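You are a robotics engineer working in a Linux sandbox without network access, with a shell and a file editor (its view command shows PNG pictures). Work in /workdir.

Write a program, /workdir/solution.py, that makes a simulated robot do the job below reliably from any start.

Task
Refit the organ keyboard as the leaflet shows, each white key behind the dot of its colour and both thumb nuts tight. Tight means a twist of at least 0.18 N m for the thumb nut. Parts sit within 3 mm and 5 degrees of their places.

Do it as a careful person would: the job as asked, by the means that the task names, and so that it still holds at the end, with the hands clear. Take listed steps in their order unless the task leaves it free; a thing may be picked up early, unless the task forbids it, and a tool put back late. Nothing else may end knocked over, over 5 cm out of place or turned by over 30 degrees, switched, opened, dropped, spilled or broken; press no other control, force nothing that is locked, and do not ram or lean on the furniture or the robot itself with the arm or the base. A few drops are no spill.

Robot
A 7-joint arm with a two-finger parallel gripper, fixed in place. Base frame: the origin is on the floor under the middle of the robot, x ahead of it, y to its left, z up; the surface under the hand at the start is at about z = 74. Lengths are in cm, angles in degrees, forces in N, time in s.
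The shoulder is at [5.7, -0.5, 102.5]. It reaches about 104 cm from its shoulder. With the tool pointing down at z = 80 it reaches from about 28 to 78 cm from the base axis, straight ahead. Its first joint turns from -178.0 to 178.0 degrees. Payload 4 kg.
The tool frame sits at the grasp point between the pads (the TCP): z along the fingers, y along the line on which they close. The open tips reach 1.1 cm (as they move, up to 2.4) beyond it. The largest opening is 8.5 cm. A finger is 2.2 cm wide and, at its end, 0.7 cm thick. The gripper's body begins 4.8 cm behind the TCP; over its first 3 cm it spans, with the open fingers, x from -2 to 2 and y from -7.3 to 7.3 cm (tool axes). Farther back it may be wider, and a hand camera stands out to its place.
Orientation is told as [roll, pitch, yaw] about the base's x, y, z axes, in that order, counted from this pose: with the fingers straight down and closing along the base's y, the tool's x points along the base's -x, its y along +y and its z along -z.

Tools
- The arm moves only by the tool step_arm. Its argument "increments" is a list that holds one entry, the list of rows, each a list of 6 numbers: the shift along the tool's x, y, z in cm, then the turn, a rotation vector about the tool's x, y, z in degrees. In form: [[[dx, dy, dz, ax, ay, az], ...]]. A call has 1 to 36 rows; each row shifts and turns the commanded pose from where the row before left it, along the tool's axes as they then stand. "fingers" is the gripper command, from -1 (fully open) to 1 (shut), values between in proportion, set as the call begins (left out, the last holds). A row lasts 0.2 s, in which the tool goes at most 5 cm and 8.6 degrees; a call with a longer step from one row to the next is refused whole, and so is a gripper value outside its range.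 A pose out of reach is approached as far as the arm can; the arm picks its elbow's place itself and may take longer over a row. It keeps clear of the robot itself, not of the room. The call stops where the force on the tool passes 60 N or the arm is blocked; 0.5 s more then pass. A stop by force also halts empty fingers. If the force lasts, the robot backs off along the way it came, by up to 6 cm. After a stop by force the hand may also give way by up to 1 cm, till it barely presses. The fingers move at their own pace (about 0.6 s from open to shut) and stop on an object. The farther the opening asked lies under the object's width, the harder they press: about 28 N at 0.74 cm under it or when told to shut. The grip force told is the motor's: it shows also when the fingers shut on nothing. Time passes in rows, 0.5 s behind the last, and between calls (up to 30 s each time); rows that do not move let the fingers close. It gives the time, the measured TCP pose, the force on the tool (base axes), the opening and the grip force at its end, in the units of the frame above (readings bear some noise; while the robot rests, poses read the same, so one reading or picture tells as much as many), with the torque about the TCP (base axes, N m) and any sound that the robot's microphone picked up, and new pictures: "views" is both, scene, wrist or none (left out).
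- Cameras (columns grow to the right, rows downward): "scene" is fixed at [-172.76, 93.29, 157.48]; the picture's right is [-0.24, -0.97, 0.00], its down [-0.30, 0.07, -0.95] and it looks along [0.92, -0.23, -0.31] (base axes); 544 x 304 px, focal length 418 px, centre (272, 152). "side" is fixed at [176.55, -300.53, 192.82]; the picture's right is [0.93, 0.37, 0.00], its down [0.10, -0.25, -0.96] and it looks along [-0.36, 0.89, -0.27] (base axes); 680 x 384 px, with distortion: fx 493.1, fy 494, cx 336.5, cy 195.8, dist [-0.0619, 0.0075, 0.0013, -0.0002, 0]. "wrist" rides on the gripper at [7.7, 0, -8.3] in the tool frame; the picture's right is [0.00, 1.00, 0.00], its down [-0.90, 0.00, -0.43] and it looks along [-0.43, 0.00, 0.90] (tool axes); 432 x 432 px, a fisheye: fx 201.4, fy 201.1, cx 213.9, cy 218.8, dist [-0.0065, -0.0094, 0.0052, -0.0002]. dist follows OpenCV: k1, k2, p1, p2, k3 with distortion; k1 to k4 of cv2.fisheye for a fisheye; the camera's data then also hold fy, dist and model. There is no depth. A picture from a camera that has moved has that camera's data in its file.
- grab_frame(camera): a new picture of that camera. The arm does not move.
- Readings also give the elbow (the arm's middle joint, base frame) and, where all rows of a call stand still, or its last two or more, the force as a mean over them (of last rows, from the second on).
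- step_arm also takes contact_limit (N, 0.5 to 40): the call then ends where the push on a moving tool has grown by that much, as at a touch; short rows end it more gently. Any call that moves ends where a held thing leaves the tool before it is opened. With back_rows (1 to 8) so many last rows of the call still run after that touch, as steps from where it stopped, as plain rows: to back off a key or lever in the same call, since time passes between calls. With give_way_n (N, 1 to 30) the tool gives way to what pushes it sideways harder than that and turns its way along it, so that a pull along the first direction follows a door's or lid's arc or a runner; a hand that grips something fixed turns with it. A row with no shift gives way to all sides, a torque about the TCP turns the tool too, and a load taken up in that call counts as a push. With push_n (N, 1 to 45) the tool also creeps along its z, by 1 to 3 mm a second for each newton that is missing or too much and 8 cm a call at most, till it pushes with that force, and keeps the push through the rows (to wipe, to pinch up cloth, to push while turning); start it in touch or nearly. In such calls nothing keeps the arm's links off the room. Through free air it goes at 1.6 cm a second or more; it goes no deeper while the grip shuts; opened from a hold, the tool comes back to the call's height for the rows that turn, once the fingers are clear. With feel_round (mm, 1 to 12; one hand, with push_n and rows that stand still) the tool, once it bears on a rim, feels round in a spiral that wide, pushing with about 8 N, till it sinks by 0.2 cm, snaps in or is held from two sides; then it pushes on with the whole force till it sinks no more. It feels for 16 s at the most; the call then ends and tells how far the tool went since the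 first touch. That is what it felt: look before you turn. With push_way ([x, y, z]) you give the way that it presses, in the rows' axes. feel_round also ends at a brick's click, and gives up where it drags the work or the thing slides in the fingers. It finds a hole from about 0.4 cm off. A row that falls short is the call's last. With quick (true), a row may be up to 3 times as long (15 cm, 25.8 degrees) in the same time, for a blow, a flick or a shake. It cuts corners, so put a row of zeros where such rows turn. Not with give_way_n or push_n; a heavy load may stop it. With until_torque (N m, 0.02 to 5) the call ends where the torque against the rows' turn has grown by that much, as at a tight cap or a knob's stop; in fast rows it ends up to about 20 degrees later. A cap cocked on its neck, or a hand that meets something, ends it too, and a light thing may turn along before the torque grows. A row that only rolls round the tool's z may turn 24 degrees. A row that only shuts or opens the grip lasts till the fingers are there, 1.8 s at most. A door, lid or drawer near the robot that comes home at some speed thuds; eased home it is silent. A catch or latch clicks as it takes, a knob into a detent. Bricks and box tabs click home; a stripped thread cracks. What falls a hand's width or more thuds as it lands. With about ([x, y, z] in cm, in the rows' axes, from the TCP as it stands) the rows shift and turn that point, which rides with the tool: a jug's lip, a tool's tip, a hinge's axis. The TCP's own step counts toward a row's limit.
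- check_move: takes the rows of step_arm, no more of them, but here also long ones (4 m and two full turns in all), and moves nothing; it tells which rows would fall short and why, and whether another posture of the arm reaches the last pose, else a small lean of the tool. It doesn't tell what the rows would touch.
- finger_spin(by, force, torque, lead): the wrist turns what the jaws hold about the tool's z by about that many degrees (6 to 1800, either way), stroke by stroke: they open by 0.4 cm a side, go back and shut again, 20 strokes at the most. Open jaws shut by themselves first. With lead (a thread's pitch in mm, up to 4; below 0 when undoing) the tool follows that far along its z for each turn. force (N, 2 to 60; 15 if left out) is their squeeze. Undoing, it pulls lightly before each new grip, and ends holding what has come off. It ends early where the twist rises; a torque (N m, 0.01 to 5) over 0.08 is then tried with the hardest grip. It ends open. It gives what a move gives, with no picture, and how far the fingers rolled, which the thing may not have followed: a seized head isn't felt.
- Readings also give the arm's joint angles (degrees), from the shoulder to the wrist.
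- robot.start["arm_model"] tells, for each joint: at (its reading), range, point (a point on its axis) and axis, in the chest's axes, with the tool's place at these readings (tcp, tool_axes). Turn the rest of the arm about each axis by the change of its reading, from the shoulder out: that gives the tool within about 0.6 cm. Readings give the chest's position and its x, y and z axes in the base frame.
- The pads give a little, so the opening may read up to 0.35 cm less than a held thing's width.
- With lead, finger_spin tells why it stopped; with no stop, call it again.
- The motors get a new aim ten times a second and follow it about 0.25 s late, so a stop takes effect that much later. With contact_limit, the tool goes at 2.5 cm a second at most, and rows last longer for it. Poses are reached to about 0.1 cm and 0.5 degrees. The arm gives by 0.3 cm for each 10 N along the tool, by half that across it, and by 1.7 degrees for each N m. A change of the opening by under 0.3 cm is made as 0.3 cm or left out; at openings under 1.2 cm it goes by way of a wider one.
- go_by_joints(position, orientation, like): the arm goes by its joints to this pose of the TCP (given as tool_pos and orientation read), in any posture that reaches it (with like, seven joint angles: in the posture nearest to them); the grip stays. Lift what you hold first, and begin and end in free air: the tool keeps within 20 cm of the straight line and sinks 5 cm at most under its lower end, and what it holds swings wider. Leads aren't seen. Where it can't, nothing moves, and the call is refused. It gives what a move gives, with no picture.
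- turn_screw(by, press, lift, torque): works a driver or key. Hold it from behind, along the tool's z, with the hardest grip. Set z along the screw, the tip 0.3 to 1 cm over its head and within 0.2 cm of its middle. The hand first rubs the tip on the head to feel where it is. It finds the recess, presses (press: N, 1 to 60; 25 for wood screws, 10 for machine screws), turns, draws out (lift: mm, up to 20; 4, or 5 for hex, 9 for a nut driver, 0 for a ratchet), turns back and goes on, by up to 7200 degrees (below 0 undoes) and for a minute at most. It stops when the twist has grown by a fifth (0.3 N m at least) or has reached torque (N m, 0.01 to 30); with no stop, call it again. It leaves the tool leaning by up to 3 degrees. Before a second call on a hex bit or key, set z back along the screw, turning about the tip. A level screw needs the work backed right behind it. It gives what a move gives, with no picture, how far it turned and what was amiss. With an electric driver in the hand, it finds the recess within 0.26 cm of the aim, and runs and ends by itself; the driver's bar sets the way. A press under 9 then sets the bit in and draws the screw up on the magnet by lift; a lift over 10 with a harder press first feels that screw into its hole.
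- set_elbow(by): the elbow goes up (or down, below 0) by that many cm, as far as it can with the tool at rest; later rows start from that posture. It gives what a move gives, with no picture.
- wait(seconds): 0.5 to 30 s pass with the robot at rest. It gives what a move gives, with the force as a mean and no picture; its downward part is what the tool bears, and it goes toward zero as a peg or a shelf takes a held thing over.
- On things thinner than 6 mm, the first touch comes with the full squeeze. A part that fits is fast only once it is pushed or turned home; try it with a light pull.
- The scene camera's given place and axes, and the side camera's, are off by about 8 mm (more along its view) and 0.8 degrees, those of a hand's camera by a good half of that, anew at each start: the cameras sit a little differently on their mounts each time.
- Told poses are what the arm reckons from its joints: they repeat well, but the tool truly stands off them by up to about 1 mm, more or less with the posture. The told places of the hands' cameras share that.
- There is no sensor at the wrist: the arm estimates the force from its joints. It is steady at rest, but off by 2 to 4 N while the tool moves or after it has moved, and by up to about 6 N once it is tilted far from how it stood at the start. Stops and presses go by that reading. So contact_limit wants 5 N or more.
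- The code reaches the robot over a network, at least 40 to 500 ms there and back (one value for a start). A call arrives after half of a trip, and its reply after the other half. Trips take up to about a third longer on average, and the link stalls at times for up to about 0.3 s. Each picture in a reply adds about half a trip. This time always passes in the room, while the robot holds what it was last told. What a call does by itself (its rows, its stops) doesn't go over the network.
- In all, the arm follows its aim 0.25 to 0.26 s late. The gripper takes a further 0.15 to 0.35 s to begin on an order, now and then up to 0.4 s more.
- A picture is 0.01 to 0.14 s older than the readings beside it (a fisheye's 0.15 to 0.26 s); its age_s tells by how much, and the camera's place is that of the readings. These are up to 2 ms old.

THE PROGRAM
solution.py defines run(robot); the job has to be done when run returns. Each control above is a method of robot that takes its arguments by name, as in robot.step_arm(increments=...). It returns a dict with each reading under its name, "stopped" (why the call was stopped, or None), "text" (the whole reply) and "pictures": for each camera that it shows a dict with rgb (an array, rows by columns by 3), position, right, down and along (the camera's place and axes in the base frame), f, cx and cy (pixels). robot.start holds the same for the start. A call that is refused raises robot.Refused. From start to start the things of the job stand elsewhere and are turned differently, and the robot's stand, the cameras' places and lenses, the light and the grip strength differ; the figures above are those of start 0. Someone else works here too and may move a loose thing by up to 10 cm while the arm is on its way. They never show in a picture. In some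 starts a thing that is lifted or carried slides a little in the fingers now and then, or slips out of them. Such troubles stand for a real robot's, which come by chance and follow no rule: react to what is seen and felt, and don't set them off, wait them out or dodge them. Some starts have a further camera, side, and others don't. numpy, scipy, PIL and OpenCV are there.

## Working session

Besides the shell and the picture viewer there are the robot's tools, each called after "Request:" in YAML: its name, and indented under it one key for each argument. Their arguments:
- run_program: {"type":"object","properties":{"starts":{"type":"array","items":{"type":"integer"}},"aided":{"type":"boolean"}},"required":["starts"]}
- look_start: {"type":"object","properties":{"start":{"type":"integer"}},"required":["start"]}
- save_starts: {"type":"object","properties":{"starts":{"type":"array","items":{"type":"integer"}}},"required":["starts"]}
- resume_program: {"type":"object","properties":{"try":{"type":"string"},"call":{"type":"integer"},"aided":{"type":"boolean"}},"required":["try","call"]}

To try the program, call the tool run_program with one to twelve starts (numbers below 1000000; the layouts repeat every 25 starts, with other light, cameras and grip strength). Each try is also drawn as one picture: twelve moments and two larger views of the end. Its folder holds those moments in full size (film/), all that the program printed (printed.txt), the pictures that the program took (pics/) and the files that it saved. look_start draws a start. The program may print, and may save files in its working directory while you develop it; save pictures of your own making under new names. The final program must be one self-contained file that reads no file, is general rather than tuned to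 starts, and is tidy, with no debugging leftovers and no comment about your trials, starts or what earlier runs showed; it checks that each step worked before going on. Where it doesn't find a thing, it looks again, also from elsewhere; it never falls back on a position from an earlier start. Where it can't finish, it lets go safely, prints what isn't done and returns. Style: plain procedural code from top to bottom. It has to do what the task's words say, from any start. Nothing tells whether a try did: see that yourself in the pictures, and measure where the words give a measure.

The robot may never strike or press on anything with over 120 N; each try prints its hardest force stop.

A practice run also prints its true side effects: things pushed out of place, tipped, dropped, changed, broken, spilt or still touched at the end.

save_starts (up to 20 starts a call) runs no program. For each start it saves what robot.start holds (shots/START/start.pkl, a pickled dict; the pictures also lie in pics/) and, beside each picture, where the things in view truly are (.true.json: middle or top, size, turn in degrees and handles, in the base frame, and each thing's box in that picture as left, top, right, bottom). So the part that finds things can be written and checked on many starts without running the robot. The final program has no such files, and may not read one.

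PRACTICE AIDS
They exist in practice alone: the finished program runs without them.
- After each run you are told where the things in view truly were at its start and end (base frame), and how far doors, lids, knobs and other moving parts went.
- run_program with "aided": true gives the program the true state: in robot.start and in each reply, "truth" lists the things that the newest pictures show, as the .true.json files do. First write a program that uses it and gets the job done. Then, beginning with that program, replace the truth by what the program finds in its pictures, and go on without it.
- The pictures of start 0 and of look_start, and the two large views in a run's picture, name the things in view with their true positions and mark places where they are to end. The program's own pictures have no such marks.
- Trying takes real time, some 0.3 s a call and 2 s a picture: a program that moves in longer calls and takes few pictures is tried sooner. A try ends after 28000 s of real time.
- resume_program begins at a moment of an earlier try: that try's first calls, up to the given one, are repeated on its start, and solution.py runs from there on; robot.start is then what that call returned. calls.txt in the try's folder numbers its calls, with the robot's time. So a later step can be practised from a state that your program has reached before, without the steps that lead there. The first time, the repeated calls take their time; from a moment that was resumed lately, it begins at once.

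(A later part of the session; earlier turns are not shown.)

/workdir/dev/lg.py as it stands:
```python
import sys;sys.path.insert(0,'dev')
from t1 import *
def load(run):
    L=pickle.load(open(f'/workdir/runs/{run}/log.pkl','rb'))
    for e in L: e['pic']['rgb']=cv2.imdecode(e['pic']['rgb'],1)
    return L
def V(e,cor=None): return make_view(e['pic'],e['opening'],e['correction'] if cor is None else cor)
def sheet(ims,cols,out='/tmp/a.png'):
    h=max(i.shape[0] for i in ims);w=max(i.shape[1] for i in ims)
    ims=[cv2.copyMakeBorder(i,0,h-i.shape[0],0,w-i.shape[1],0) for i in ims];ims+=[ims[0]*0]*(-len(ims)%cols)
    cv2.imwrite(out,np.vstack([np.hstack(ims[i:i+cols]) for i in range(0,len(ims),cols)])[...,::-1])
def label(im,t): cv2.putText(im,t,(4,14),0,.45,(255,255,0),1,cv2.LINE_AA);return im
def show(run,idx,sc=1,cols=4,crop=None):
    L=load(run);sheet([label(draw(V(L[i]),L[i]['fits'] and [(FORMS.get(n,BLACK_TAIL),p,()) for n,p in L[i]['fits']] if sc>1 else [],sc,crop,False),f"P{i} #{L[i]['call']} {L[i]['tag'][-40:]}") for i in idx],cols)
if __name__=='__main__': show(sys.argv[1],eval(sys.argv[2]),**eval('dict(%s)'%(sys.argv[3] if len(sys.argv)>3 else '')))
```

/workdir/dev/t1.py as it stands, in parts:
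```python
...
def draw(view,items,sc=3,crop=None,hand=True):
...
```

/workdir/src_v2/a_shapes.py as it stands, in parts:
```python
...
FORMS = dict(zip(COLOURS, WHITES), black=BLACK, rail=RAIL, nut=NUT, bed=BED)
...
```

View /tmp/a.png

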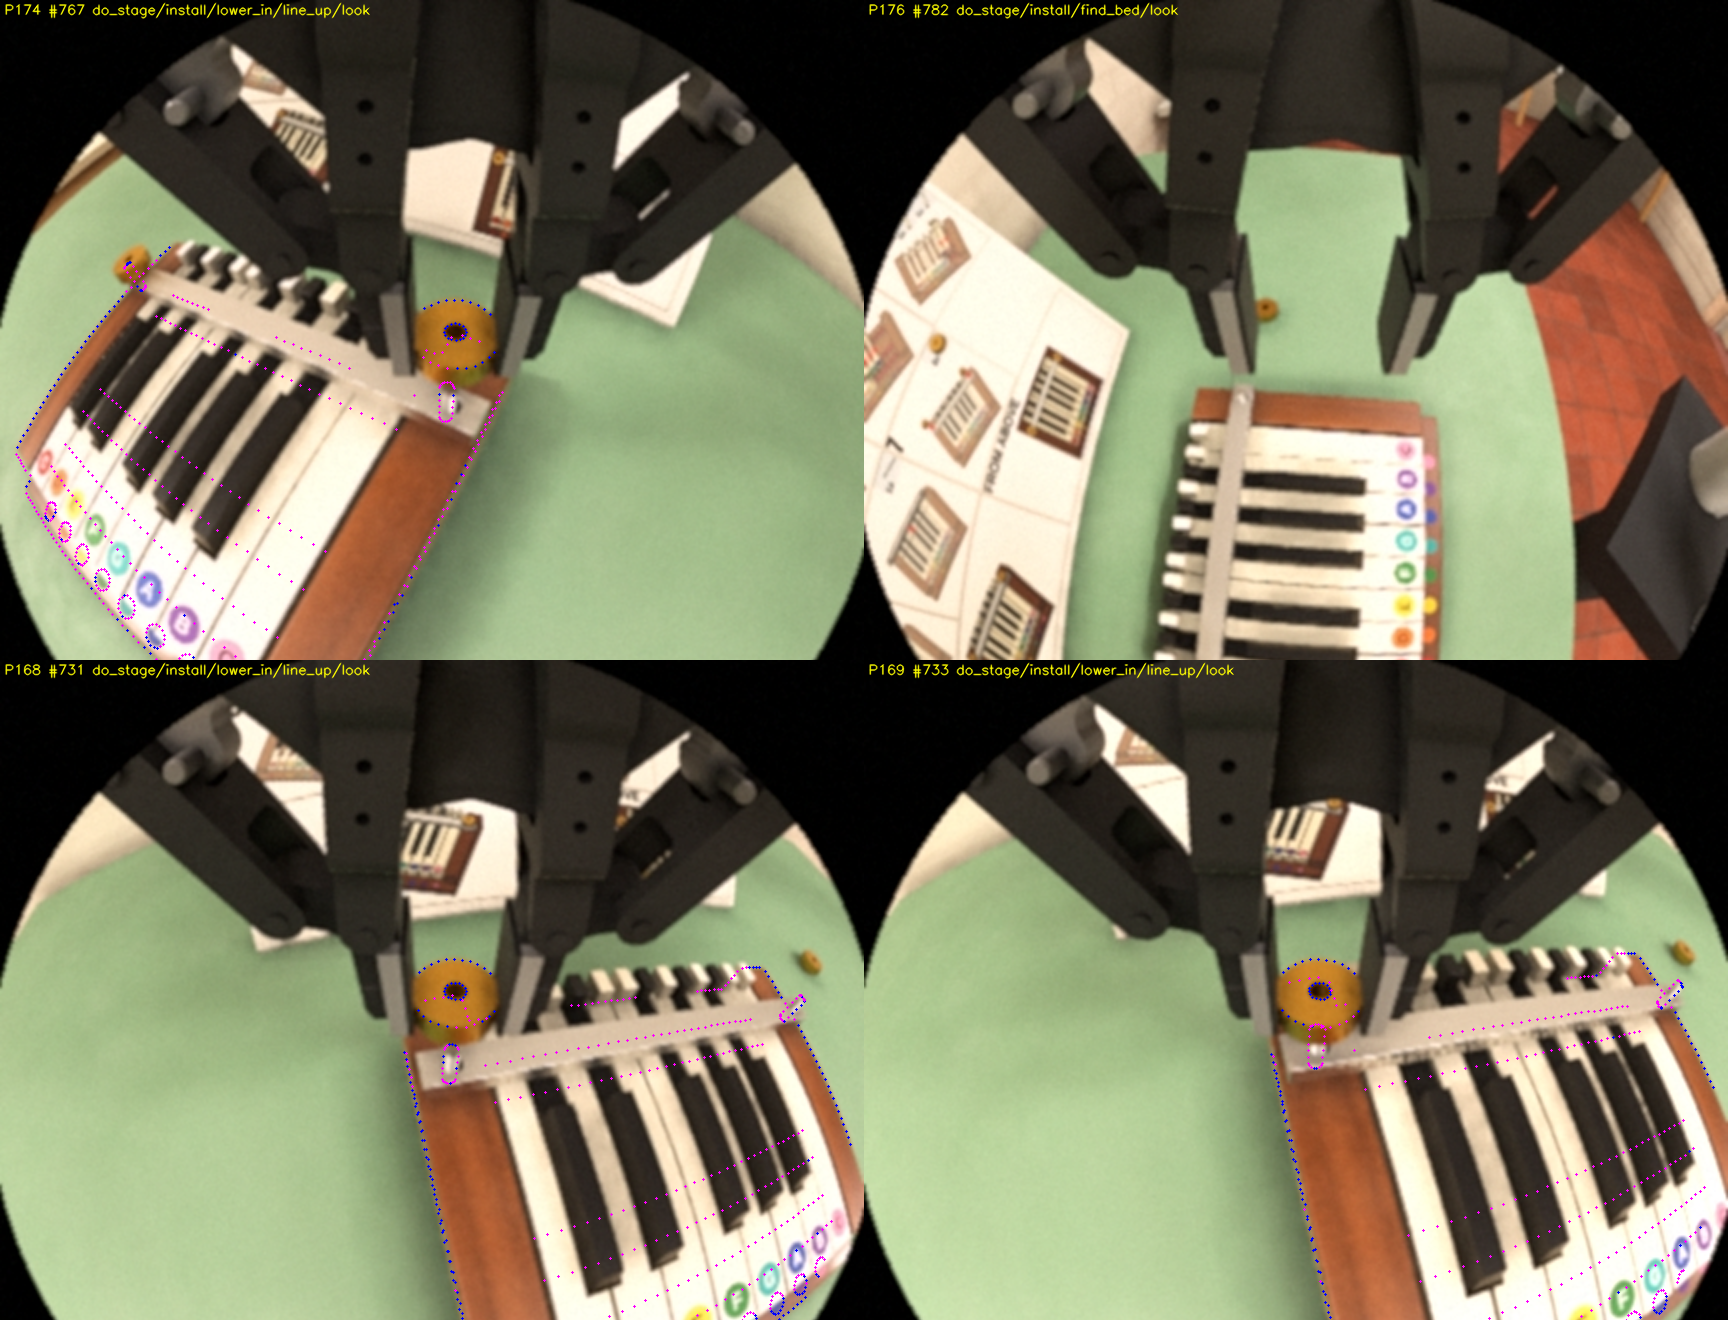

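```bash
cd /workdir && for s in 7 8 9 11; do echo == $s; grep -B2 -E '^>> SEATED (rail|blue|nut)' runs/023_start$s/trace.txt | grep -E '^>>' | cut -c1-120 | paste -s -d' ' | sed 's/>> bed True \[[^]]*\]/\nbed/g'; done; sed -n '663,800p' runs/023_start8/trace.txt | cut -c1-200 | sed 's/do_stage\/install\///; s/F=\[[^]]*\]//' | grep -v 'find_stray/travel'
```

```text
== 7

bed share 0.84 >> ends blue [-0.02 -0.    0.08  0.03 -0.    0.01] >> SEATED blue True share 0.96 >> SEATED teal True share 0.98 >> ends blue [ 0.02  0.01 -0.03  0.04  0.01  0.07] >> SEATED blue True share 0.98 
bed share 0.72 >> ends rail [-0.    0.04  0.15 -0.02  0.04 -0.14] >> SEATED rail True share 0.86 
bed share 0.94 >> ends rail [-0.27  0.24  0.28 -0.17  0.24  0.17] >> SEATED rail True share 0.89 
bed share 0.77 >> ends nut [ 0.02 -0.01  0.    0.02 -0.01  0.  ] >> SEATED nut True share 0.86 
bed share 0.77 >> ends nut [-0.06  0.    0.03 -0.06  0.    0.03] >> SEATED nut True share 0.79 
bed share 0.94 >> SEATED nut False share 0.00 >> ends nut [ 0.01 -0.01 -0.02  0.01 -0.01 -0.02] >> SEATED nut True share 0.79 
bed share 0.95 >> ends nut [ 0.01  0.01 -0.03  0.01  0.01 -0.03] >> SEATED nut True share 0.77
== 8

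bed share 0.83 >> ends blue [-0.04 -0.02  0.03 -0.02 -0.02  0.06] >> SEATED blue True share 0.89 >> SEATED teal True share 0.93 >> ends blue [ 0.07  0.02 -0.1  -0.19  0.02  0.39] >> SEATED blue False share 0.91 
bed share 0.88 >> ends blue [ 0.02  0.01 -0.13 -0.05  0.01  0.04] >> SEATED blue True share 0.92 
bed share 0.73 >> ends rail [ 0.    0.11  0.36  0.01  0.11 -0.1 ] >> SEATED rail False share 0.87 
bed share 0.92 >> ends rail [-0.26  0.37  0.35 -0.39  0.37  0.52] >> SEATED rail False share 0.86 
bed share 0.90 >> ends rail [-0.51 -0.55  0.7  -0.28 -0.55  0.36] >> SEATED rail False share 0.90 
bed share 0.82 >> ends nut [ 0.04 -0.    0.03  0.04 -0.    0.03] >> SEATED nut True share 0.84
== 9

bed share 0.87 >> ends blue [-0.   -0.02  0.07 -0.03 -0.02  0.02] >> SEATED blue True share 0.95 >> SEATED teal True share 0.96 >> ends blue [ 0.03 -0.01 -0.06 -0.02 -0.01  0.1 ] >> SEATED blue True share 0.99 
bed share 0.72 >> ends rail [ 0.01  0.08  0.17 -0.05  0.08 -0.14] >> SEATED rail True share 0.88 
bed share 0.91 >> ends rail [-0.03  0.22  0.08 -0.17  0.22  0.21] >> SEATED rail True share 0.91 
bed share 0.67 >> ends nut [ 0.04 -0.01 -0.02  0.04 -0.01 -0.02] >> SEATED nut True share 0.87 
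bed share 0.83 >> ends nut [-0.07 -0.01 -0.04 -0.07 -0.01 -0.04] >> SEATED nut True share 0.78 
bed share 0.94 >> SEATED nut False share 0.00 >> ends nut [ 0.01 -0.02 -0.01  0.01 -0.02 -0.01] >> SEATED nut True share 0.77 
bed share 0.91 >> ends nut [-0.01 -0.01 -0.01 -0.01 -0.01 -0.01] >> SEATED nut True share 0.87
== 11

bed share 0.87 >> ends blue [ 0.02 -0.06  0.09  0.01 -0.06  0.04] >> SEATED blue True share 0.96 >> SEATED teal True share 0.95 >> ends blue [ 0.02 -0.04 -0.04  0.06 -0.04  0.09] >> SEATED blue True share 0.97 
bed share 0.79 >> ends rail [-0.04  0.05  0.26 -0.08  0.05 -0.13] >> SEATED rail True share 0.85 
bed share 0.96 >> ends rail [-0.01  0.24  0.11 -0.33  0.24  0.44] >> SEATED rail False share 0.91 
bed share 0.92 >> ends rail [ 0.06 -0.26 -0.01 -0.24 -0.26  0.32] >> SEATED rail False share 0.90 
bed share 0.78 >> ends nut [ 0.02 -0.01 -0.03  0.02 -0.01 -0.03] >> SEATED nut True share 0.84 
bed share 0.84 >> ends nut [-0.06 -0.    0.04 -0.06 -0.    0.04] >> SEATED nut True share 0.86 
bed share 0.97 >> SEATED nut False share 0.00 >> ends nut [ 0.01 -0.   -0.01  0.01 -0.   -0.01] >> SEATED nut True share 0.75 
bed share 0.96 >> ends nut [-0.    0.   -0.02 -0.    0.   -0.02] >> SEATED nut True share 0.78
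>> LOWER black True
  #431 t=800 make_fast/back_off/set_fingers p=[39.14 43.2  80.03] pol=[ 53.  54. 175.   0.   0.] w=1.47  j3,7=48,-153  
  #432 t=802 make_fast/back_off/move p=[39.15 43.12 81.64] pol=[ 52.  54. 175.   0.   0.] w=1.47  j3,7=48,-154  
  #433 t=804 make_fast/back_off/set_fingers p=[39.14 43.22 81.64] pol=[ 53.  54. 175.   0.   0.] w=8.51  j3,7=48,-154  
  #434 t=806 make_fast/back_off/travel/swing p=[39.12 43.2  83.35] pol=[ 53.  54. 175.   0.   0.] w=8.51  j3,7=49,-155  
  #435 t=806 make_fast/back_off/look P104 p=[39.12 43.17 83.32] pol=[ 53.  54. 175.   0.   0.] w=8.51  j3,7=49,-155  
>> bed True [ 35.73  43.05  73.94   0.01   0.02 -43.05] share 0.87
>> ends black [-0.03 -0.    0.02 -0.03 -0.    0.02]
>> SEATED black True share 0.75
>> INSTALLED black
>> GRIP black [0. 0. 0.] 1.5
  #436 t=808 pick_up/grasp/set_fingers p=[39.12 43.16 83.32] pol=[ 53.  54. 175.   0.   0.] w=2.60  j3,7=49,-155  
  #437 t=810 pick_up/grasp/travel/swing p=[39.11 43.13 84.52] pol=[ 52.  54. 175.   0.   0.] w=2.60  j3,7=50,-155  
  #438 t=811 pick_up/grasp/travel/swing p=[37.43 41.4  84.48] pol=[ 53.  52. 175.   0.   0.] w=2.60  j3,7=50,-153  
  #439 t=819 pick_up/grasp/travel/swing p=[13.63 63.79 84.28] pol=[83. 64. 40. -0. -0.] w=2.60  j3,7=-12,34  
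  #440 t=822 pick_up/grasp/travel/swing p=[ 5.44 71.13 84.37] pol=[ 90.  71. 118.   0.   0.] w=2.60  j3,7=-25,114  
  #441 t=824 pick_up/grasp/travel/swing p=[ 5.52 71.22 84.48] pol=[ 90.  71. 118.  -0.  -6.] w=2.60  j3,7=-25,109  
  #442 t=825 pick_up/grasp/travel/swing p=[ 5.35 71.25 84.06] pol=[ 91.  71. 118.  -0.  -6.] w=2.60  j3,7=-25,109  
  #443 t=827 pick_up/grasp/move p=[ 5.4  71.19 79.71] pol=[ 90.  71. 118.   0.  -5.] w=2.60  j3,7=-25,108  
  #444 t=828 pick_up/grasp/close_look/look P105 p=[ 5.42 71.21 79.76] pol=[ 90.  71. 118.   0.  -5.] w=2.60  j3,7=-25,108  
  #445 t=830 pick_up/grasp/move p=[ 5.49 70.91 79.02] pol=[ 90.  71. 118.   0.  -5.] w=2.60  j3,7=-25,108  
  #446 t=832 pick_up/grasp/move p=[ 5.49 71.18 76.98] pol=[ 90.  71. 118.   0.  -5.] w=2.60  j3,7=-24,108  
  #447 t=834 pick_up/grasp/set_fingers p=[ 5.48 71.18 76.97] pol=[ 90.  71. 118.  -0.  -5.] w=1.17  j3,7=-24,108  
  #448 t=835 pick_up/grasp/move p=[ 5.47 71.2  80.04] pol=[ 90.  71. 118.  -0.  -5.] w=1.17  j3,7=-25,108  
  #449 t=836 pick_up/look P106 p=[ 5.47 71.2  80.02] pol=[ 90.  71. 118.  -0.  -5.] w=1.17  j3,7=-25,108  
>> held black [-0.04 -0.09  0.3  -2.38 -0.02  0.11] True share 0.78
>> PICK black True
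  #450 t=838 put_down/travel/swing p=[ 5.47 71.21 80.53] pol=[ 90.  71. 118.  -0.  -5.] w=1.17  j3,7=-25,109  
  #451 t=840 put_down/travel/swing p=[ 3.92 59.54 80.6 ] pol=[ 92.  60. 119.  -2.  -1.] w=1.12  j3,7=-25,101  
  #452 t=841 put_down/look P107 p=[ 3.91 59.53 80.48] pol=[ 92.  60. 119.  -2.  -1.] w=1.12  j3,7=-25,101  
>> held black [-0.04 -0.13  0.3  -3.64 -0.03  0.11] True share 0.72
  #453 t=843 put_down/lay_down/move p=[ 3.94 59.5  77.95] pol=[ 92.  60. 119.  -3.  -2.] w=1.12  j3,7=-24,99  
  #454 t=846 put_down/lay_down/move p=[ 3.93 59.64 77.08] pol=[ 92.  60. 119.  -3.  -2.] w=1.12  j3,7=-24,99 stopped in row 10: the force on the tool changed by as much
  #455 t=847 put_down/lay_down/set_fingers p=[ 3.92 59.64 77.08] pol=[ 92.  60. 119.  -3.  -2.] w=2.31  j3,7=-23,99  
  #456 t=849 put_down/lay_down/move p=[ 3.71 59.49 81.6 ] pol=[ 92.  60. 119.  -3.  -2.] w=2.31  j3,7=-25,100  
>> PUT
>> GRIP black [0. 0. 0.] 1.5
  #457 t=850 pick_up/grasp/set_fingers p=[ 3.7  59.49 81.59] pol=[ 92.  60. 119.  -3.  -2.] w=2.64  j3,7=-25,100  
  #458 t=852 pick_up/grasp/travel/swing p=[ 3.74 59.5  84.52] pol=[ 92.  60. 119.  -3.  -2.] w=2.64  j3,7=-26,101  
  #459 t=853 pick_up/grasp/travel/swing p=[ 3.93 59.71 84.43] pol=[ 92.  60. 119.  -0.   0.] w=2.64  j3,7=-27,104  
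  #460 t=855 pick_up/grasp/move p=[ 3.92 59.64 80.07] pol=[ 92.  60. 119.   0.   0.] w=2.64  j3,7=-27,103  
  #461 t=856 pick_up/grasp/close_look/look P108 p=[ 3.94 59.7  80.05] pol=[ 92.  60. 120.   0.   0.] w=2.64  j3,7=-27,103  
  #462 t=858 pick_up/grasp/move p=[ 4.06 59.77 79.31] pol=[ 92.  60. 120.   0.   0.] w=2.64  j3,7=-27,103  
  #463 t=860 pick_up/grasp/move p=[ 4.05 59.77 77.34] pol=[ 92.  60. 119.   0.   0.] w=2.64  j3,7=-26,102  
  #464 t=861 pick_up/grasp/set_fingers p=[ 4.04 59.77 77.34] pol=[ 92.  60. 119.   0.   0.] w=1.12  j3,7=-26,102  
  #465 t=863 pick_up/grasp/move p=[ 4.05 59.81 80.36] pol=[ 92.  60. 119.   0.  -0.] w=1.12  j3,7=-27,103  
  #466 t=864 pick_up/look P109 p=[ 4.05 59.79 80.31] pol=[ 92.  60. 119.   0.   0.] w=1.12  j3,7=-27,103  
>> held black [-0.02 -0.04 -0.02  0.06 -0.02  0.08] True share 0.89
>> PICK black True
  #467 t=866 lower_in/travel/swing p=[ 4.09 59.78 80.9 ] pol=[ 92.  60. 119.   0.   0.] w=1.12  j3,7=-27,103  
  #468 t=868 lower_in/travel/swing p=[ 4.08 59.82 80.81] pol=[ 92.  60. 165.   0.  -0.] w=1.12  j3,7=-38,143  
  #469 t=870 lower_in/travel/swing p=[16.39 52.72 81.04] pol=[ 79.  54. 170.  -0.  -0.] w=0.00  j3,7=-36,144 stopped in row 7: the held thing left the tool; the command
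>> LOWER black False
  #470 t=872 whereabouts/find_stray/set_fingers p=[16.4  52.73 80.99] pol=[ 79.  54. 169.  -0.  -0.] w=8.51  j3,7=-36,144  
  #473 t=877 whereabouts/find_stray/look P110 p=[16.55 53.33 88.92] pol=[ 79.  54. 140.  -0.   0.] w=8.51  j3,7=-33,122  
  #475 t=882 whereabouts/find_stray/look P111 p=[16.54 53.29 88.96] pol=[79. 54. 20.  0. -0.] w=8.51  j3,7=-2,19  
  #477 t=888 whereabouts/find_stray/look P112 p=[16.63 53.35 89.  ] pol=[  79.   54. -100.   -0.    0.] w=8.51  j3,7=28,-85  
>> STRAY black near [16.61 53.35 77.67] ('black', array([39.43, 43.39, 77.11]), np.float64(-53.8), 'tilt 35 share 0.93')
>> GRIP black [0.  0.  0.6] 0.7
  #478 t=893 pick_up/grasp/set_fingers p=[16.63 53.35 89.  ] pol=[  79.   54. -100.   -0.    0.] w=1.76  j3,7=28,-85  
  #479 t=900 pick_up/grasp/travel/swing p=[38.56 40.24 88.92] pol=[ 51.  52. 163.   0.  -0.] w=1.76  j3,7=-32,145  
  #480 t=902 pick_up/grasp/travel/swing p=[40.22 41.66 89.02] pol=[ 51.  54. 163.  25.  -1.] w=1.76  j3,7=-45,164  
  #481 t=904 pick_up/grasp/travel/swing p=[40.33 41.72 87.7 ] pol=[ 51.  54. 163.  25.  -1.] w=1.76  j3,7=-44,164  
  #482 t=905 pick_up/grasp/straighten_arm p=[40.31 41.71 87.69] pol=[ 51.  54. 163.  25.  -1.] w=1.76  j3,7=-35,170  
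  #483 t=907 pick_up/grasp/move p=[40.35 41.63 83.41] pol=[ 50.  54. 163.  25.  -2.] w=1.76  j3,7=-43,164  
  #484 t=908 pick_up/grasp/close_look/look P113 p=[40.39 41.56 83.3 ] pol=[ 50.  54. 163.  25.  -1.] w=1.76  j3,7=-43,164  
>> NOT THERE black share 0.38
>> PICK black False
  #485 t=910 whereabouts/find_stray/set_fingers p=[40.39 41.56 83.3 ] pol=[ 50.  54. 163.  25.  -1.] w=8.51  j3,7=-43,164  
  #488 t=915 whereabouts/find_stray/look P114 p=[39.38 43.39 89.01] pol=[ 52.  55. 140.   0.  -0.] w=8.51  j3,7=-30,123  
  #492 t=923 whereabouts/find_stray/look P115 p=[39.57 43.31 88.96] pol=[52. 55. 21. -0. -0.] w=8.51  j3,7=-0,20  
  #496 t=931 whereabouts/find_stray/look P116 p=[39.52 43.33 89.  ] pol=[  52.   55. -100.    0.    0.] w=8.51  j3,7=31,-83  
>> STRAY black near [39.43 43.39 77.11] ('black overturned', array([12.56, 55.57, 76.43]), np.float64(19.5), 'tilt 55 share 0.77')
>> GRIP black overturned [0. 0. 0.] 1.5
  #497 t=937 pick_up/grasp/set_fingers p=[39.52 43.33 89.  ] pol=[  52.   55. -100.    0.    0.] w=2.60  j3,7=31,-83  
  #498 t=938 pick_up/grasp/travel/swing p=[37.56 41.31 89.01] pol=[  53.   52. -100.    0.   -0.] w=2.60  j3,7=31,-82  
  #499 t=941 pick_up/grasp/travel/swing p=[13.87 55.9  88.89] pol=[  82.   56. -163.   -0.    0.] w=2.60  j3,7=40,-142  
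  #500 t=943 pick_up/grasp/travel/swing p=[13.91 55.87 88.99] pol=[  82.   56. -163.   18.   18.] w=2.60  j3,7=30,-143  
  #501 t=944 pick_up/grasp/travel/swing p=[13.85 55.88 86.1 ] pol=[  82.   56. -163.   18.   17.] w=2.60  j3,7=30,-142  
  #502 t=946 pick_up/grasp/move p=[13.88 55.95 81.92] pol=[  82.   57. -163.   18.   17.] w=2.60  j3,7=29,-140  
  #503 t=947 pick_up/grasp/close_look/look P117 p=[13.96 55.94 81.89] pol=[  82.   56. -163.   18.   17.] w=2.60  j3,7=29,-140  
>> NOT THERE black overturned share 0.45
>> PICK black overturned False
  #504 t=949 whereabouts/find_stray/set_fingers p=[13.92 55.95 81.89] pol=[  82.   57. -163.   18.   18.] w=8.51  j3,7=29,-141  
  #507 t=954 whereabouts/find_stray/look P118 p=[12.6  55.62 88.93] pol=[  83.   56. -140.    0.   -0.] w=8.51  j3,7=34,-122  
  #509 t=960 whereabouts/find_stray/look P119 p=[12.57 55.6  88.89] pol=[ 83.  56. -20.  -0.  -0.] w=8.51  j3,7=5,-18  
  #511 t=965 whereabouts/find_stray/look P120 p=[12.56 55.63 89.01] pol=[ 83.  56. 100.   0.   0.] w=8.51  j3,7=-25,87  
>> STRAY black near [12.56 55.57 76.43] ('black', array([-7.4 , 78.29, 78.79]), np.float64(-44.9), 'tilt 5 share 0.98')
>> GRIP black [0. 0. 0.] 1.5
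  #512 t=970 pick_up/grasp/set_fingers p=[12.56 55.63 89.01] pol=[ 83.  56. 100.   0.   0.] w=2.55  j3,7=-25,87  
  #513 t=973 pick_up/grasp/travel/swing p=[-2.28 71.05 88.9 ] pol=[ 97.  72. 118.  -0.  -0.] w=2.55  j3,7=-25,118  
>> PICK black False
  #514 t=975 whereabouts/find_stray/set_fingers p=[-2.28 71.05 88.9 ] pol=[ 97.  72. 118.  -0.  -0.] w=8.51  j3,7=-25,118  
  #516 t=978 whereabouts/find_stray/look P121 p=[-4.45 61.02 88.97] pol=[100.  62. 140.   0.  -0.] w=8.51  j3,7=-33,125  
  #518 t=984 whereabouts/find_stray/look P122 p=[-4.5  61.1  88.97] pol=[100.  62.  20.   0.   0.] w=8.51  j3,7=-6,17  
  #520 t=989 whereabouts/find_stray/look P123 p=[-4.45 61.12 88.94] pol=[ 100.   62. -100.   -0.   -0.] w=8.51  j3,7=21,-90  
>> STRAY black near [-7.4  78.29 78.79] ('black facing left', array([ 8.74, 56.95, 73.91]), np.float64(-14.5), 'tilt 2 share 0.94')
>> GRIP black facing left [0. 0. 0.] 1.5
  #521 t=994 pick_up/grasp/set_fingers p=[-4.45 61.12 88.94] pol=[ 100.   62. -100.   -0.   -0.] w=3.63  j3,7=21,-90  
  #522 t=998 pick_up/grasp/travel/swing p=[ 8.5  56.42 89.  ] pol=[ 87.  56. 168.   0.   0.] w=3.63  j3,7=45,-168  
  #523 t=1000 pick_up/grasp/travel/swing p=[ 8.62 56.29 88.88] pol=[ 87.  56. 168.  -2.   0.] w=3.63  j3,7=44,-170  
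  #524 t=1001 pick_up/grasp/travel/swing p=[ 8.6  56.36 83.6 ] pol=[ 87.  56. 168.  -2.  -0.] w=3.63  j3,7=42,-168  
  #525 t=1002 pick_up/grasp/straighten_arm p=[ 8.6  56.4  83.65] pol=[ 87.  56. 168.  -2.  -0.] w=3.63  j3,7=30,-175  
  #526 t=1005 pick_up/grasp/move p=[ 8.62 56.33 79.27] pol=[ 87.  56. 168.  -2.  -0.] w=3.63  j3,7=39,-168  
  #527 t=1006 pick_up/grasp/close_look/look P124 p=[ 8.73 56.27 79.35] pol=[ 87.  56. 168.  -2.  -0.] w=3.63  j3,7=39,-168  
  #528 t=1007 pick_up/grasp/move p=[ 8.59 56.33 78.64] pol=[ 87.  56. 168.  -2.  -0.] w=3.63  j3,7=39,-168  
  #529 t=1010 pick_up/grasp/move p=[ 8.66 56.3  76.62] pol=[ 87.  56. 168.  -2.   0.] w=3.63  j3,7=38,-167  
  #530 t=1011 pick_up/grasp/set_fingers p=[ 8.66 56.29 76.62] pol=[ 87.  56. 168.  -2.   0.] w=2.20  j3,7=38,-167  
  #531 t=1013 pick_up/grasp/move p=[ 8.64 56.26 79.66] pol=[ 87.  56. 168.  -2.   0.] w=2.20  j3,7=39,-168  
  #532 t=1014 pick_up/look P125 p=[ 8.64 56.27 79.59] pol=[ 87.  56. 168.  -2.   0.] w=2.20  j3,7=39,-168  
>> held black facing left [-0.01  0.04 -0.06  0.16 -0.31  0.08] False share 0.89
>> PICK black facing left True
  #533 t=1016 put_down/travel/swing p=[ 8.66 56.29 80.21] pol=[ 87.  56. 168.  -2.   0.] w=2.20  j3,7=39,-168  
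  #534 t=1017 put_down/travel/swing p=[ 8.59 56.23 80.12] pol=[ 87.  56. 167.  -0.   0.] w=2.20  j3,7=38,-168  
  #535 t=1019 put_down/travel/swing p=[ 7.08 57.27 80.23] pol=[  89.   57. -165.    0.    0.] w=2.20  j3,7=31,-145  
  #536 t=1026 put_down/travel/swing p=[ 6.88 57.21 80.23] pol=[89. 57. 59. -0. -0.] w=2.20  j3,7=-25,42  
  #537 t=1027 put_down/look P126 p=[ 6.95 57.14 80.22] pol=[89. 57. 59. -0. -0.] w=2.20  j3,7=-25,42  
>> held black facing left [-0.01  0.04 -0.06  0.16 -0.31  0.08] False share 0.89
  #538 t=1029 put_down/lay_down/move p=[ 7.04 57.2  77.66] pol=[89. 57. 59. -0. -0.] w=2.20  j3,7=-24,42  
```

```bash
cd /workdir && python3 dev/lg.py 023_start8 "[110,111,112,114,115,116,118,119,120]" "sc=1,cols=3" && python3 - <<'E'
import sys;sys.path.insert(0,'/workdir/dev')
from lg import *
L=load('023_start8')
sheet([label(draw(V(L[i]),[(FORMS[n],p,()) for n,p in L[i]['fits']],1,None,False),f"P{i}") for i in [110,111,112,114,115,116,118,119,120]],3)
E
```

```text
(no output)
```

View /tmp/a.png

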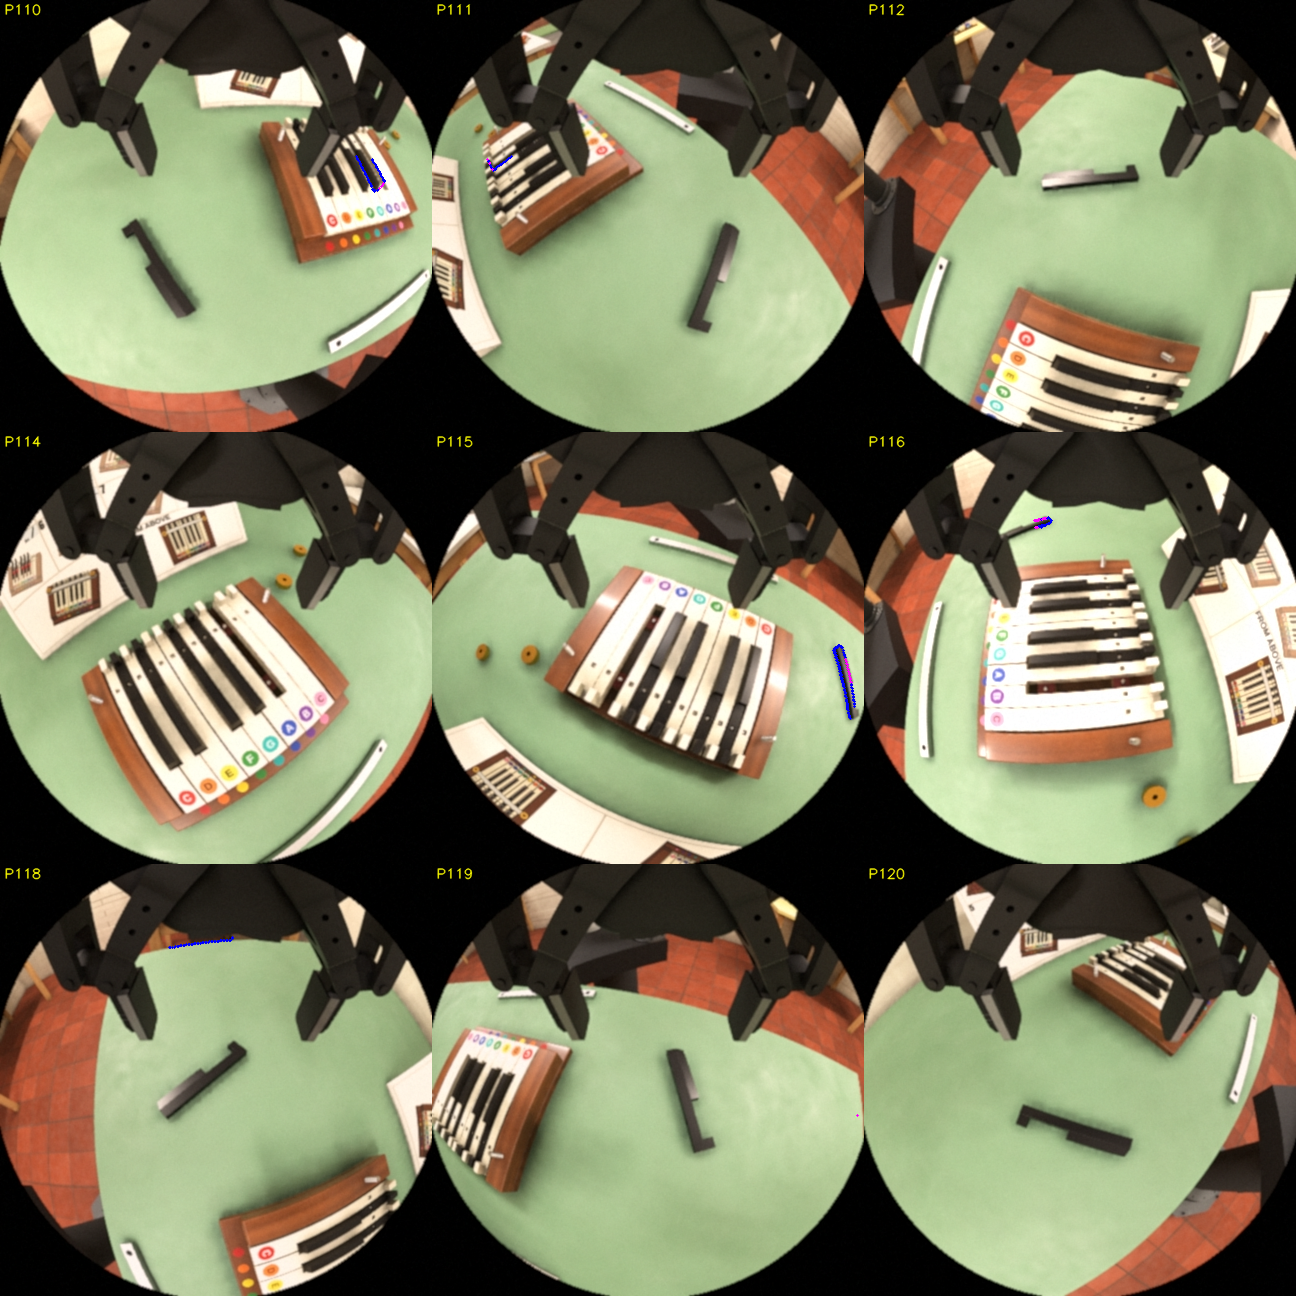

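```bash
cd /workdir && sed -n '813,893p' runs/023_start8/trace.txt | cut -c1-230 | sed 's/do_stage\/install\///' | grep -v 'find_stray/travel'
```

```text
>> STRAY black near [ 7.64 57.01 73.92] ('black facing left', array([ 7.58, 57.02, 73.94]), np.float64(-121.4), 'tilt 1 share 0.96')
  #550 t=1059 turn_over/grasp/set_fingers p=[ 7.58 57.07 88.92] pol=[  88.   57. -100.   -0.    0.] w=2.64 F=[-0.2 -1.3  0.4] j3,7=12,-94  
  #551 t=1063 turn_over/grasp/travel/swing p=[13.52 55.09 88.96] pol=[ 82.  56. -24.  -0.  -0.] w=2.64 F=[-2.3 -0.6  0.8] j3,7=-6,-27  
  #552 t=1064 turn_over/grasp/travel/swing p=[13.29 55.04 83.52] pol=[ 82.  56. -24.   0.  -0.] w=2.64 F=[-1.3  0.5  2.8] j3,7=-6,-28  
  #553 t=1066 turn_over/grasp/move p=[13.38 55.11 79.37] pol=[ 82.  56. -23.   0.  -0.] w=2.64 F=[ 0.7 -0.9  2.4] j3,7=-6,-27  
  #554 t=1067 turn_over/grasp/close_look/look P130 p=[13.32 55.05 79.44] pol=[ 82.  56. -23.   0.  -0.] w=2.64 F=[ 0.6 -0.7  2.4] j3,7=-6,-27  
  #555 t=1069 turn_over/grasp/move p=[13.36 54.95 78.48] pol=[ 82.  55. -24.   0.  -0.] w=2.64 F=[0.4 1.2 2.2] j3,7=-5,-28  
  #556 t=1071 turn_over/grasp/move p=[13.41 55.   76.63] pol=[ 82.  55. -24.   0.  -0.] w=2.64 F=[0.2 1.2 2.7] j3,7=-5,-28  
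  #557 t=1073 turn_over/grasp/set_fingers p=[13.45 55.03 76.58] pol=[ 82.  56. -24.  -0.   0.] w=1.32 F=[-0.8  0.7  2.2] j3,7=-5,-28  
  #558 t=1075 turn_over/grasp/move p=[13.43 55.   79.68] pol=[ 82.  56. -24.  -0.   0.] w=0.00 F=[-0.1  0.3  0.2] j3,7=-5,-28 stopped in row 7: the held thing left the tool; the commanded pose is  
>> TURNED black facing left
  #559 t=1077 whereabouts/find_stray/set_fingers p=[13.42 55.   79.67] pol=[ 82.  55. -24.  -0.   0.] w=8.47 F=[-0.1  0.4  0.1] j3,7=-5,-28  
  #562 t=1084 whereabouts/find_stray/look P131 p=[ 7.6  57.05 88.93] pol=[  88.   57. -140.    0.    0.] w=8.47 F=[ 2.6 -0.6  0.3] j3,7=21,-129  
  #564 t=1089 whereabouts/find_stray/look P132 p=[ 7.54 57.01 89.01] pol=[ 88.  57. -20.  -0.   0.] w=8.47 F=[0.5 0.8 0.8] j3,7=-8,-25  
  #566 t=1095 whereabouts/find_stray/look P133 p=[ 7.56 57.01 88.99] pol=[ 88.  57. 100.   0.  -0.] w=8.47 F=[0.3 1.2 1.3] j3,7=-38,80  
>> STRAY black near [ 7.58 56.97 77.04] ('black facing left', array([ 7.99, 56.65, 73.96]), np.float64(-128.8), 'tilt 2 share 0.94')
  #567 t=1100 turn_over/grasp/set_fingers p=[ 7.56 57.   88.98] pol=[ 88.  57. 100.   0.  -0.] w=2.68 F=[0.2 1.2 1. ] j3,7=-38,80  
  #568 t=1105 turn_over/grasp/travel/swing p=[13.32 54.11 88.96] pol=[ 82.  55. -31.  -0.  -0.] w=2.68 F=[ 0.6 -0.7  0.8] j3,7=-5,-34  
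  #569 t=1107 turn_over/grasp/travel/swing p=[13.56 53.92 83.56] pol=[ 82.  54. -31.  -0.   0.] w=2.68 F=[0.1 1.2 3.3] j3,7=-5,-34  
  #570 t=1109 turn_over/grasp/move p=[13.45 53.96 79.41] pol=[ 82.  54. -31.  -0.   0.] w=2.68 F=[0.7 0.9 2.1] j3,7=-4,-34  
  #571 t=1110 turn_over/grasp/close_look/look P134 p=[13.56 53.89 79.44] pol=[ 82.  54. -31.   0.   0.] w=2.68 F=[0.7 0.9 2. ] j3,7=-4,-34  
  #572 t=1112 turn_over/grasp/move p=[13.46 53.89 78.49] pol=[ 82.  54. -31.   0.   0.] w=2.68 F=[1.3 0.5 3.6] j3,7=-4,-34  
  #573 t=1114 turn_over/grasp/move p=[13.51 53.95 76.57] pol=[ 82.  54. -31.   0.   0.] w=2.68 F=[1.7 0.3 3.2] j3,7=-4,-34  
  #574 t=1116 turn_over/grasp/set_fingers p=[13.52 53.95 76.57] pol=[ 82.  54. -31.   0.  -0.] w=1.28 F=[0.6 0.2 2.1] j3,7=-4,-34  
  #575 t=1117 turn_over/grasp/move p=[13.48 53.97 79.62] pol=[ 82.  54. -31.   0.  -0.] w=1.28 F=[-0.7  1.5 -0.9] j3,7=-5,-34  
  #576 t=1122 turn_over/move p=[12.27 52.4  80.1 ] pol=[ 83.  53. -32. -22. -36.] w=0.00 F=[1.  1.5 0.8] j3,7=-48,-142 stopped in row 9: the held thing left the tool; the commanded pose is  
  #577 t=1125 turn_over/move p=[13.43 53.9  84.62] pol=[ 82.  54. -31.   0.  -0.] w=0.00 F=[-0.1 -0.5  1.6] j3,7=-65,-69  
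>> TURNED black facing left
  #578 t=1127 whereabouts/find_stray/set_fingers p=[13.42 53.9  84.64] pol=[ 82.  54. -31.   0.  -1.] w=8.47 F=[-0.2 -0.5  1.6] j3,7=-65,-69  
  #581 t=1133 whereabouts/find_stray/look P135 p=[ 8.04 56.81 88.92] pol=[  88.   57. -140.    0.    0.] w=8.47 F=[ 0.8 -0.7  2.2] j3,7=-44,-163  
  #583 t=1139 whereabouts/find_stray/look P136 p=[ 8.04 56.71 88.9 ] pol=[ 88.  57. -20.  -0.  -0.] w=8.47 F=[ 0.4 -0.1  2.1] j3,7=-68,-54  
  #585 t=1144 whereabouts/find_stray/look P137 p=[ 8.06 56.69 89.01] pol=[ 88.  57. 100.   0.  -0.] w=8.47 F=[0.3 0.4 1.3] j3,7=-85,59  
>> STRAY black near [ 8.05 56.72 77.22] ('black facing left', array([ 8.76, 57.67, 73.94]), np.float64(-130.0), 'tilt 4 share 0.94')
  #586 t=1150 turn_over/grasp/set_fingers p=[ 8.06 56.68 89.  ] pol=[ 88.  57. 100.   0.  -0.] w=2.60 F=[0.4 0.  0.8] j3,7=-85,59  
  #587 t=1155 turn_over/grasp/travel/swing p=[14.12 55.01 88.98] pol=[ 82.  56. -32.  -0.   0.] w=2.60 F=[ 0.2 -0.7  0.2] j3,7=-66,-66  
  #588 t=1156 turn_over/grasp/travel/swing p=[14.15 54.86 83.54] pol=[ 82.  55. -32.  -0.   0.] w=2.60 F=[0.4 1.5 3.1] j3,7=-64,-69  
  #589 t=1159 turn_over/grasp/straighten_arm p=[14.16 54.87 83.59] pol=[ 82.  55. -32.  -0.   0.] w=2.60 F=[-0.1  0.3  2. ] j3,7=-19,-44  
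  #590 t=1161 turn_over/grasp/move p=[14.22 54.89 79.38] pol=[ 81.  55. -31.  -0.  -0.] w=2.60 F=[-0.5 -0.3  2.9] j3,7=-18,-44  
  #591 t=1162 turn_over/grasp/close_look/look P138 p=[14.35 54.74 79.38] pol=[ 81.  55. -31.   0.  -0.] w=2.60 F=[-0.4 -0.3  3. ] j3,7=-18,-44  
  #592 t=1163 turn_over/grasp/move p=[14.18 54.78 78.56] pol=[ 82.  55. -31.   0.  -0.] w=2.60 F=[ 0.6 -0.1  3.3] j3,7=-18,-44  
  #593 t=1166 turn_over/grasp/move p=[14.23 54.82 76.56] pol=[ 81.  55. -32.  -0.   0.] w=2.60 F=[ 0.3 -2.6  2.7] j3,7=-17,-45  
  #594 t=1168 turn_over/grasp/set_fingers p=[14.23 54.81 76.56] pol=[ 81.  55. -32.  -0.   0.] w=1.32 F=[ 0.4 -2.6  3. ] j3,7=-17,-45  
  #595 t=1169 turn_over/grasp/move p=[14.28 54.77 79.61] pol=[ 81.  55. -32.  -0.   0.] w=1.32 F=[1.3 1.6 0.3] j3,7=-18,-44  
  #596 t=1175 turn_over/move p=[12.1  52.34 80.25] pol=[ 83.  53. -33. -39. -58.] w=1.32 F=[0.  1.  1.5] j3,7=-30,-172  
  #597 t=1176 turn_over/lay_down/move p=[12.17 52.15 78.27] pol=[ 83.  53. -34. -38. -58.] w=1.32 F=[-0.6  1.3  2.6] j3,7=-30,-174  
  #598 t=1179 turn_over/lay_down/move p=[12.03 52.22 77.22] pol=[ 83.  53. -34. -39. -59.] w=1.32 F=[0.3 0.9 6.1] j3,7=-29,-175  
  #599 t=1180 turn_over/lay_down/set_fingers p=[12.07 52.21 77.07] pol=[ 83.  53. -34. -39. -59.] w=2.49 F=[-0.7  0.7  2.9] j3,7=-29,-175  
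  #600 t=1182 turn_over/lay_down/move p=[10.2  50.05 79.62] pol=[ 85.  50. -35. -40. -57.] w=2.49 F=[-0.5  1.7  1.8] j3,7=-33,-176  
  #601 t=1186 turn_over/move p=[14.26 54.77 84.56] pol=[ 81.  55. -32.   0.   0.] w=2.49 F=[ 0.5 -0.7  1.6] j3,7=-61,-68  
>> TURNED black facing left
  #602 t=1188 whereabouts/find_stray/set_fingers p=[14.25 54.78 84.58] pol=[ 81.  55. -32.   0.   0.] w=8.51 F=[ 0.7 -0.6  1.7] j3,7=-61,-68  
  #605 t=1194 whereabouts/find_stray/look P139 p=[ 8.68 57.67 88.93] pol=[  87.   58. -140.    0.    0.] w=8.51 F=[ 1.5 -0.6  0.5] j3,7=-41,-161  
  #607 t=1200 whereabouts/find_stray/look P140 p=[ 8.79 57.6  88.87] pol=[ 87.  58. -20.  -0.  -0.] w=8.51 F=[-1.  -0.5  0.6] j3,7=-65,-52  
  #609 t=1205 whereabouts/find_stray/look P141 p=[ 8.76 57.61 89.06] pol=[ 87.  58. 100.   0.   0.] w=8.51 F=[-0.7 -0.1  1.5] j3,7=-82,61  
>> STRAY black near [ 8.75 57.61 75.07] ('black', array([ 7.94, 56.83, 74.03]), np.float64(-129.7), 'tilt 1 share 0.89')
>> GRIP black [0. 0. 0.] 1.5
  #610 t=1211 pick_up/grasp/set_fingers p=[ 8.76 57.61 89.05] pol=[ 87.  58. 100.   0.   0.] w=2.55 F=[-0.5  0.   1.3] j3,7=-82,61  
  #611 t=1214 pick_up/grasp/travel/swing p=[ 7.39 57.31 89.07] pol=[89. 57. 52. -0.  0.] w=2.55 F=[0.1 0.4 0.7] j3,7=-76,15  
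  #612 t=1215 pick_up/grasp/travel/swing p=[ 7.37 57.25 84.24] pol=[89. 57. 52.  0. -0.] w=2.55 F=[-0.4 -0.2  1.7] j3,7=-75,12  
  #613 t=1218 pick_up/grasp/straighten_arm p=[ 7.38 57.26 84.29] pol=[89. 57. 52.  0. -0.] w=2.55 F=[-0.1 -1.   0.5] j3,7=-13,44  
  #614 t=1220 pick_up/grasp/move p=[ 7.41 57.26 80.07] pol=[89. 57. 52. -0.  0.] w=2.55 F=[-0.2  0.5  3.3] j3,7=-12,43  
  #615 t=1221 pick_up/grasp/close_look/look P142 p=[ 7.45 57.24 80.06] pol=[89. 57. 52.  0.  0.] w=2.55 F=[-0.2  0.5  3.4] j3,7=-12,43  
  #616 t=1223 pick_up/grasp/move p=[ 7.46 57.17 79.32] pol=[89. 57. 52.  0. -0.] w=2.55 F=[ 0.5 -0.5  2.1] j3,7=-12,43  
  #617 t=1225 pick_up/grasp/move p=[ 7.45 57.16 77.28] pol=[89. 57. 52.  0. -0.] w=2.55 F=[-0.3  1.6  3.1] j3,7=-12,43  
  #618 t=1227 pick_up/grasp/set_fingers p=[ 7.45 57.16 77.27] pol=[89. 57. 52.  0. -0.] w=1.12 F=[-0.3  1.2  3.3] j3,7=-12,43  
  #619 t=1229 pick_up/grasp/move p=[ 7.46 57.18 80.29] pol=[89. 57. 52. -0.  0.] w=1.12 F=[-0.5  0.5 -0.3] j3,7=-13,43  
  #620 t=1230 pick_up/look P143 p=[ 7.47 57.18 80.28] pol=[89. 57. 52. -0.  0.] w=1.12 F=[-0.7  0.6 -0.3] j3,7=-13,43  
>> held black [-0.04 -0.06  0.04  0.05 -0.04  0.02] True share 0.81
>> PICK black True
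```

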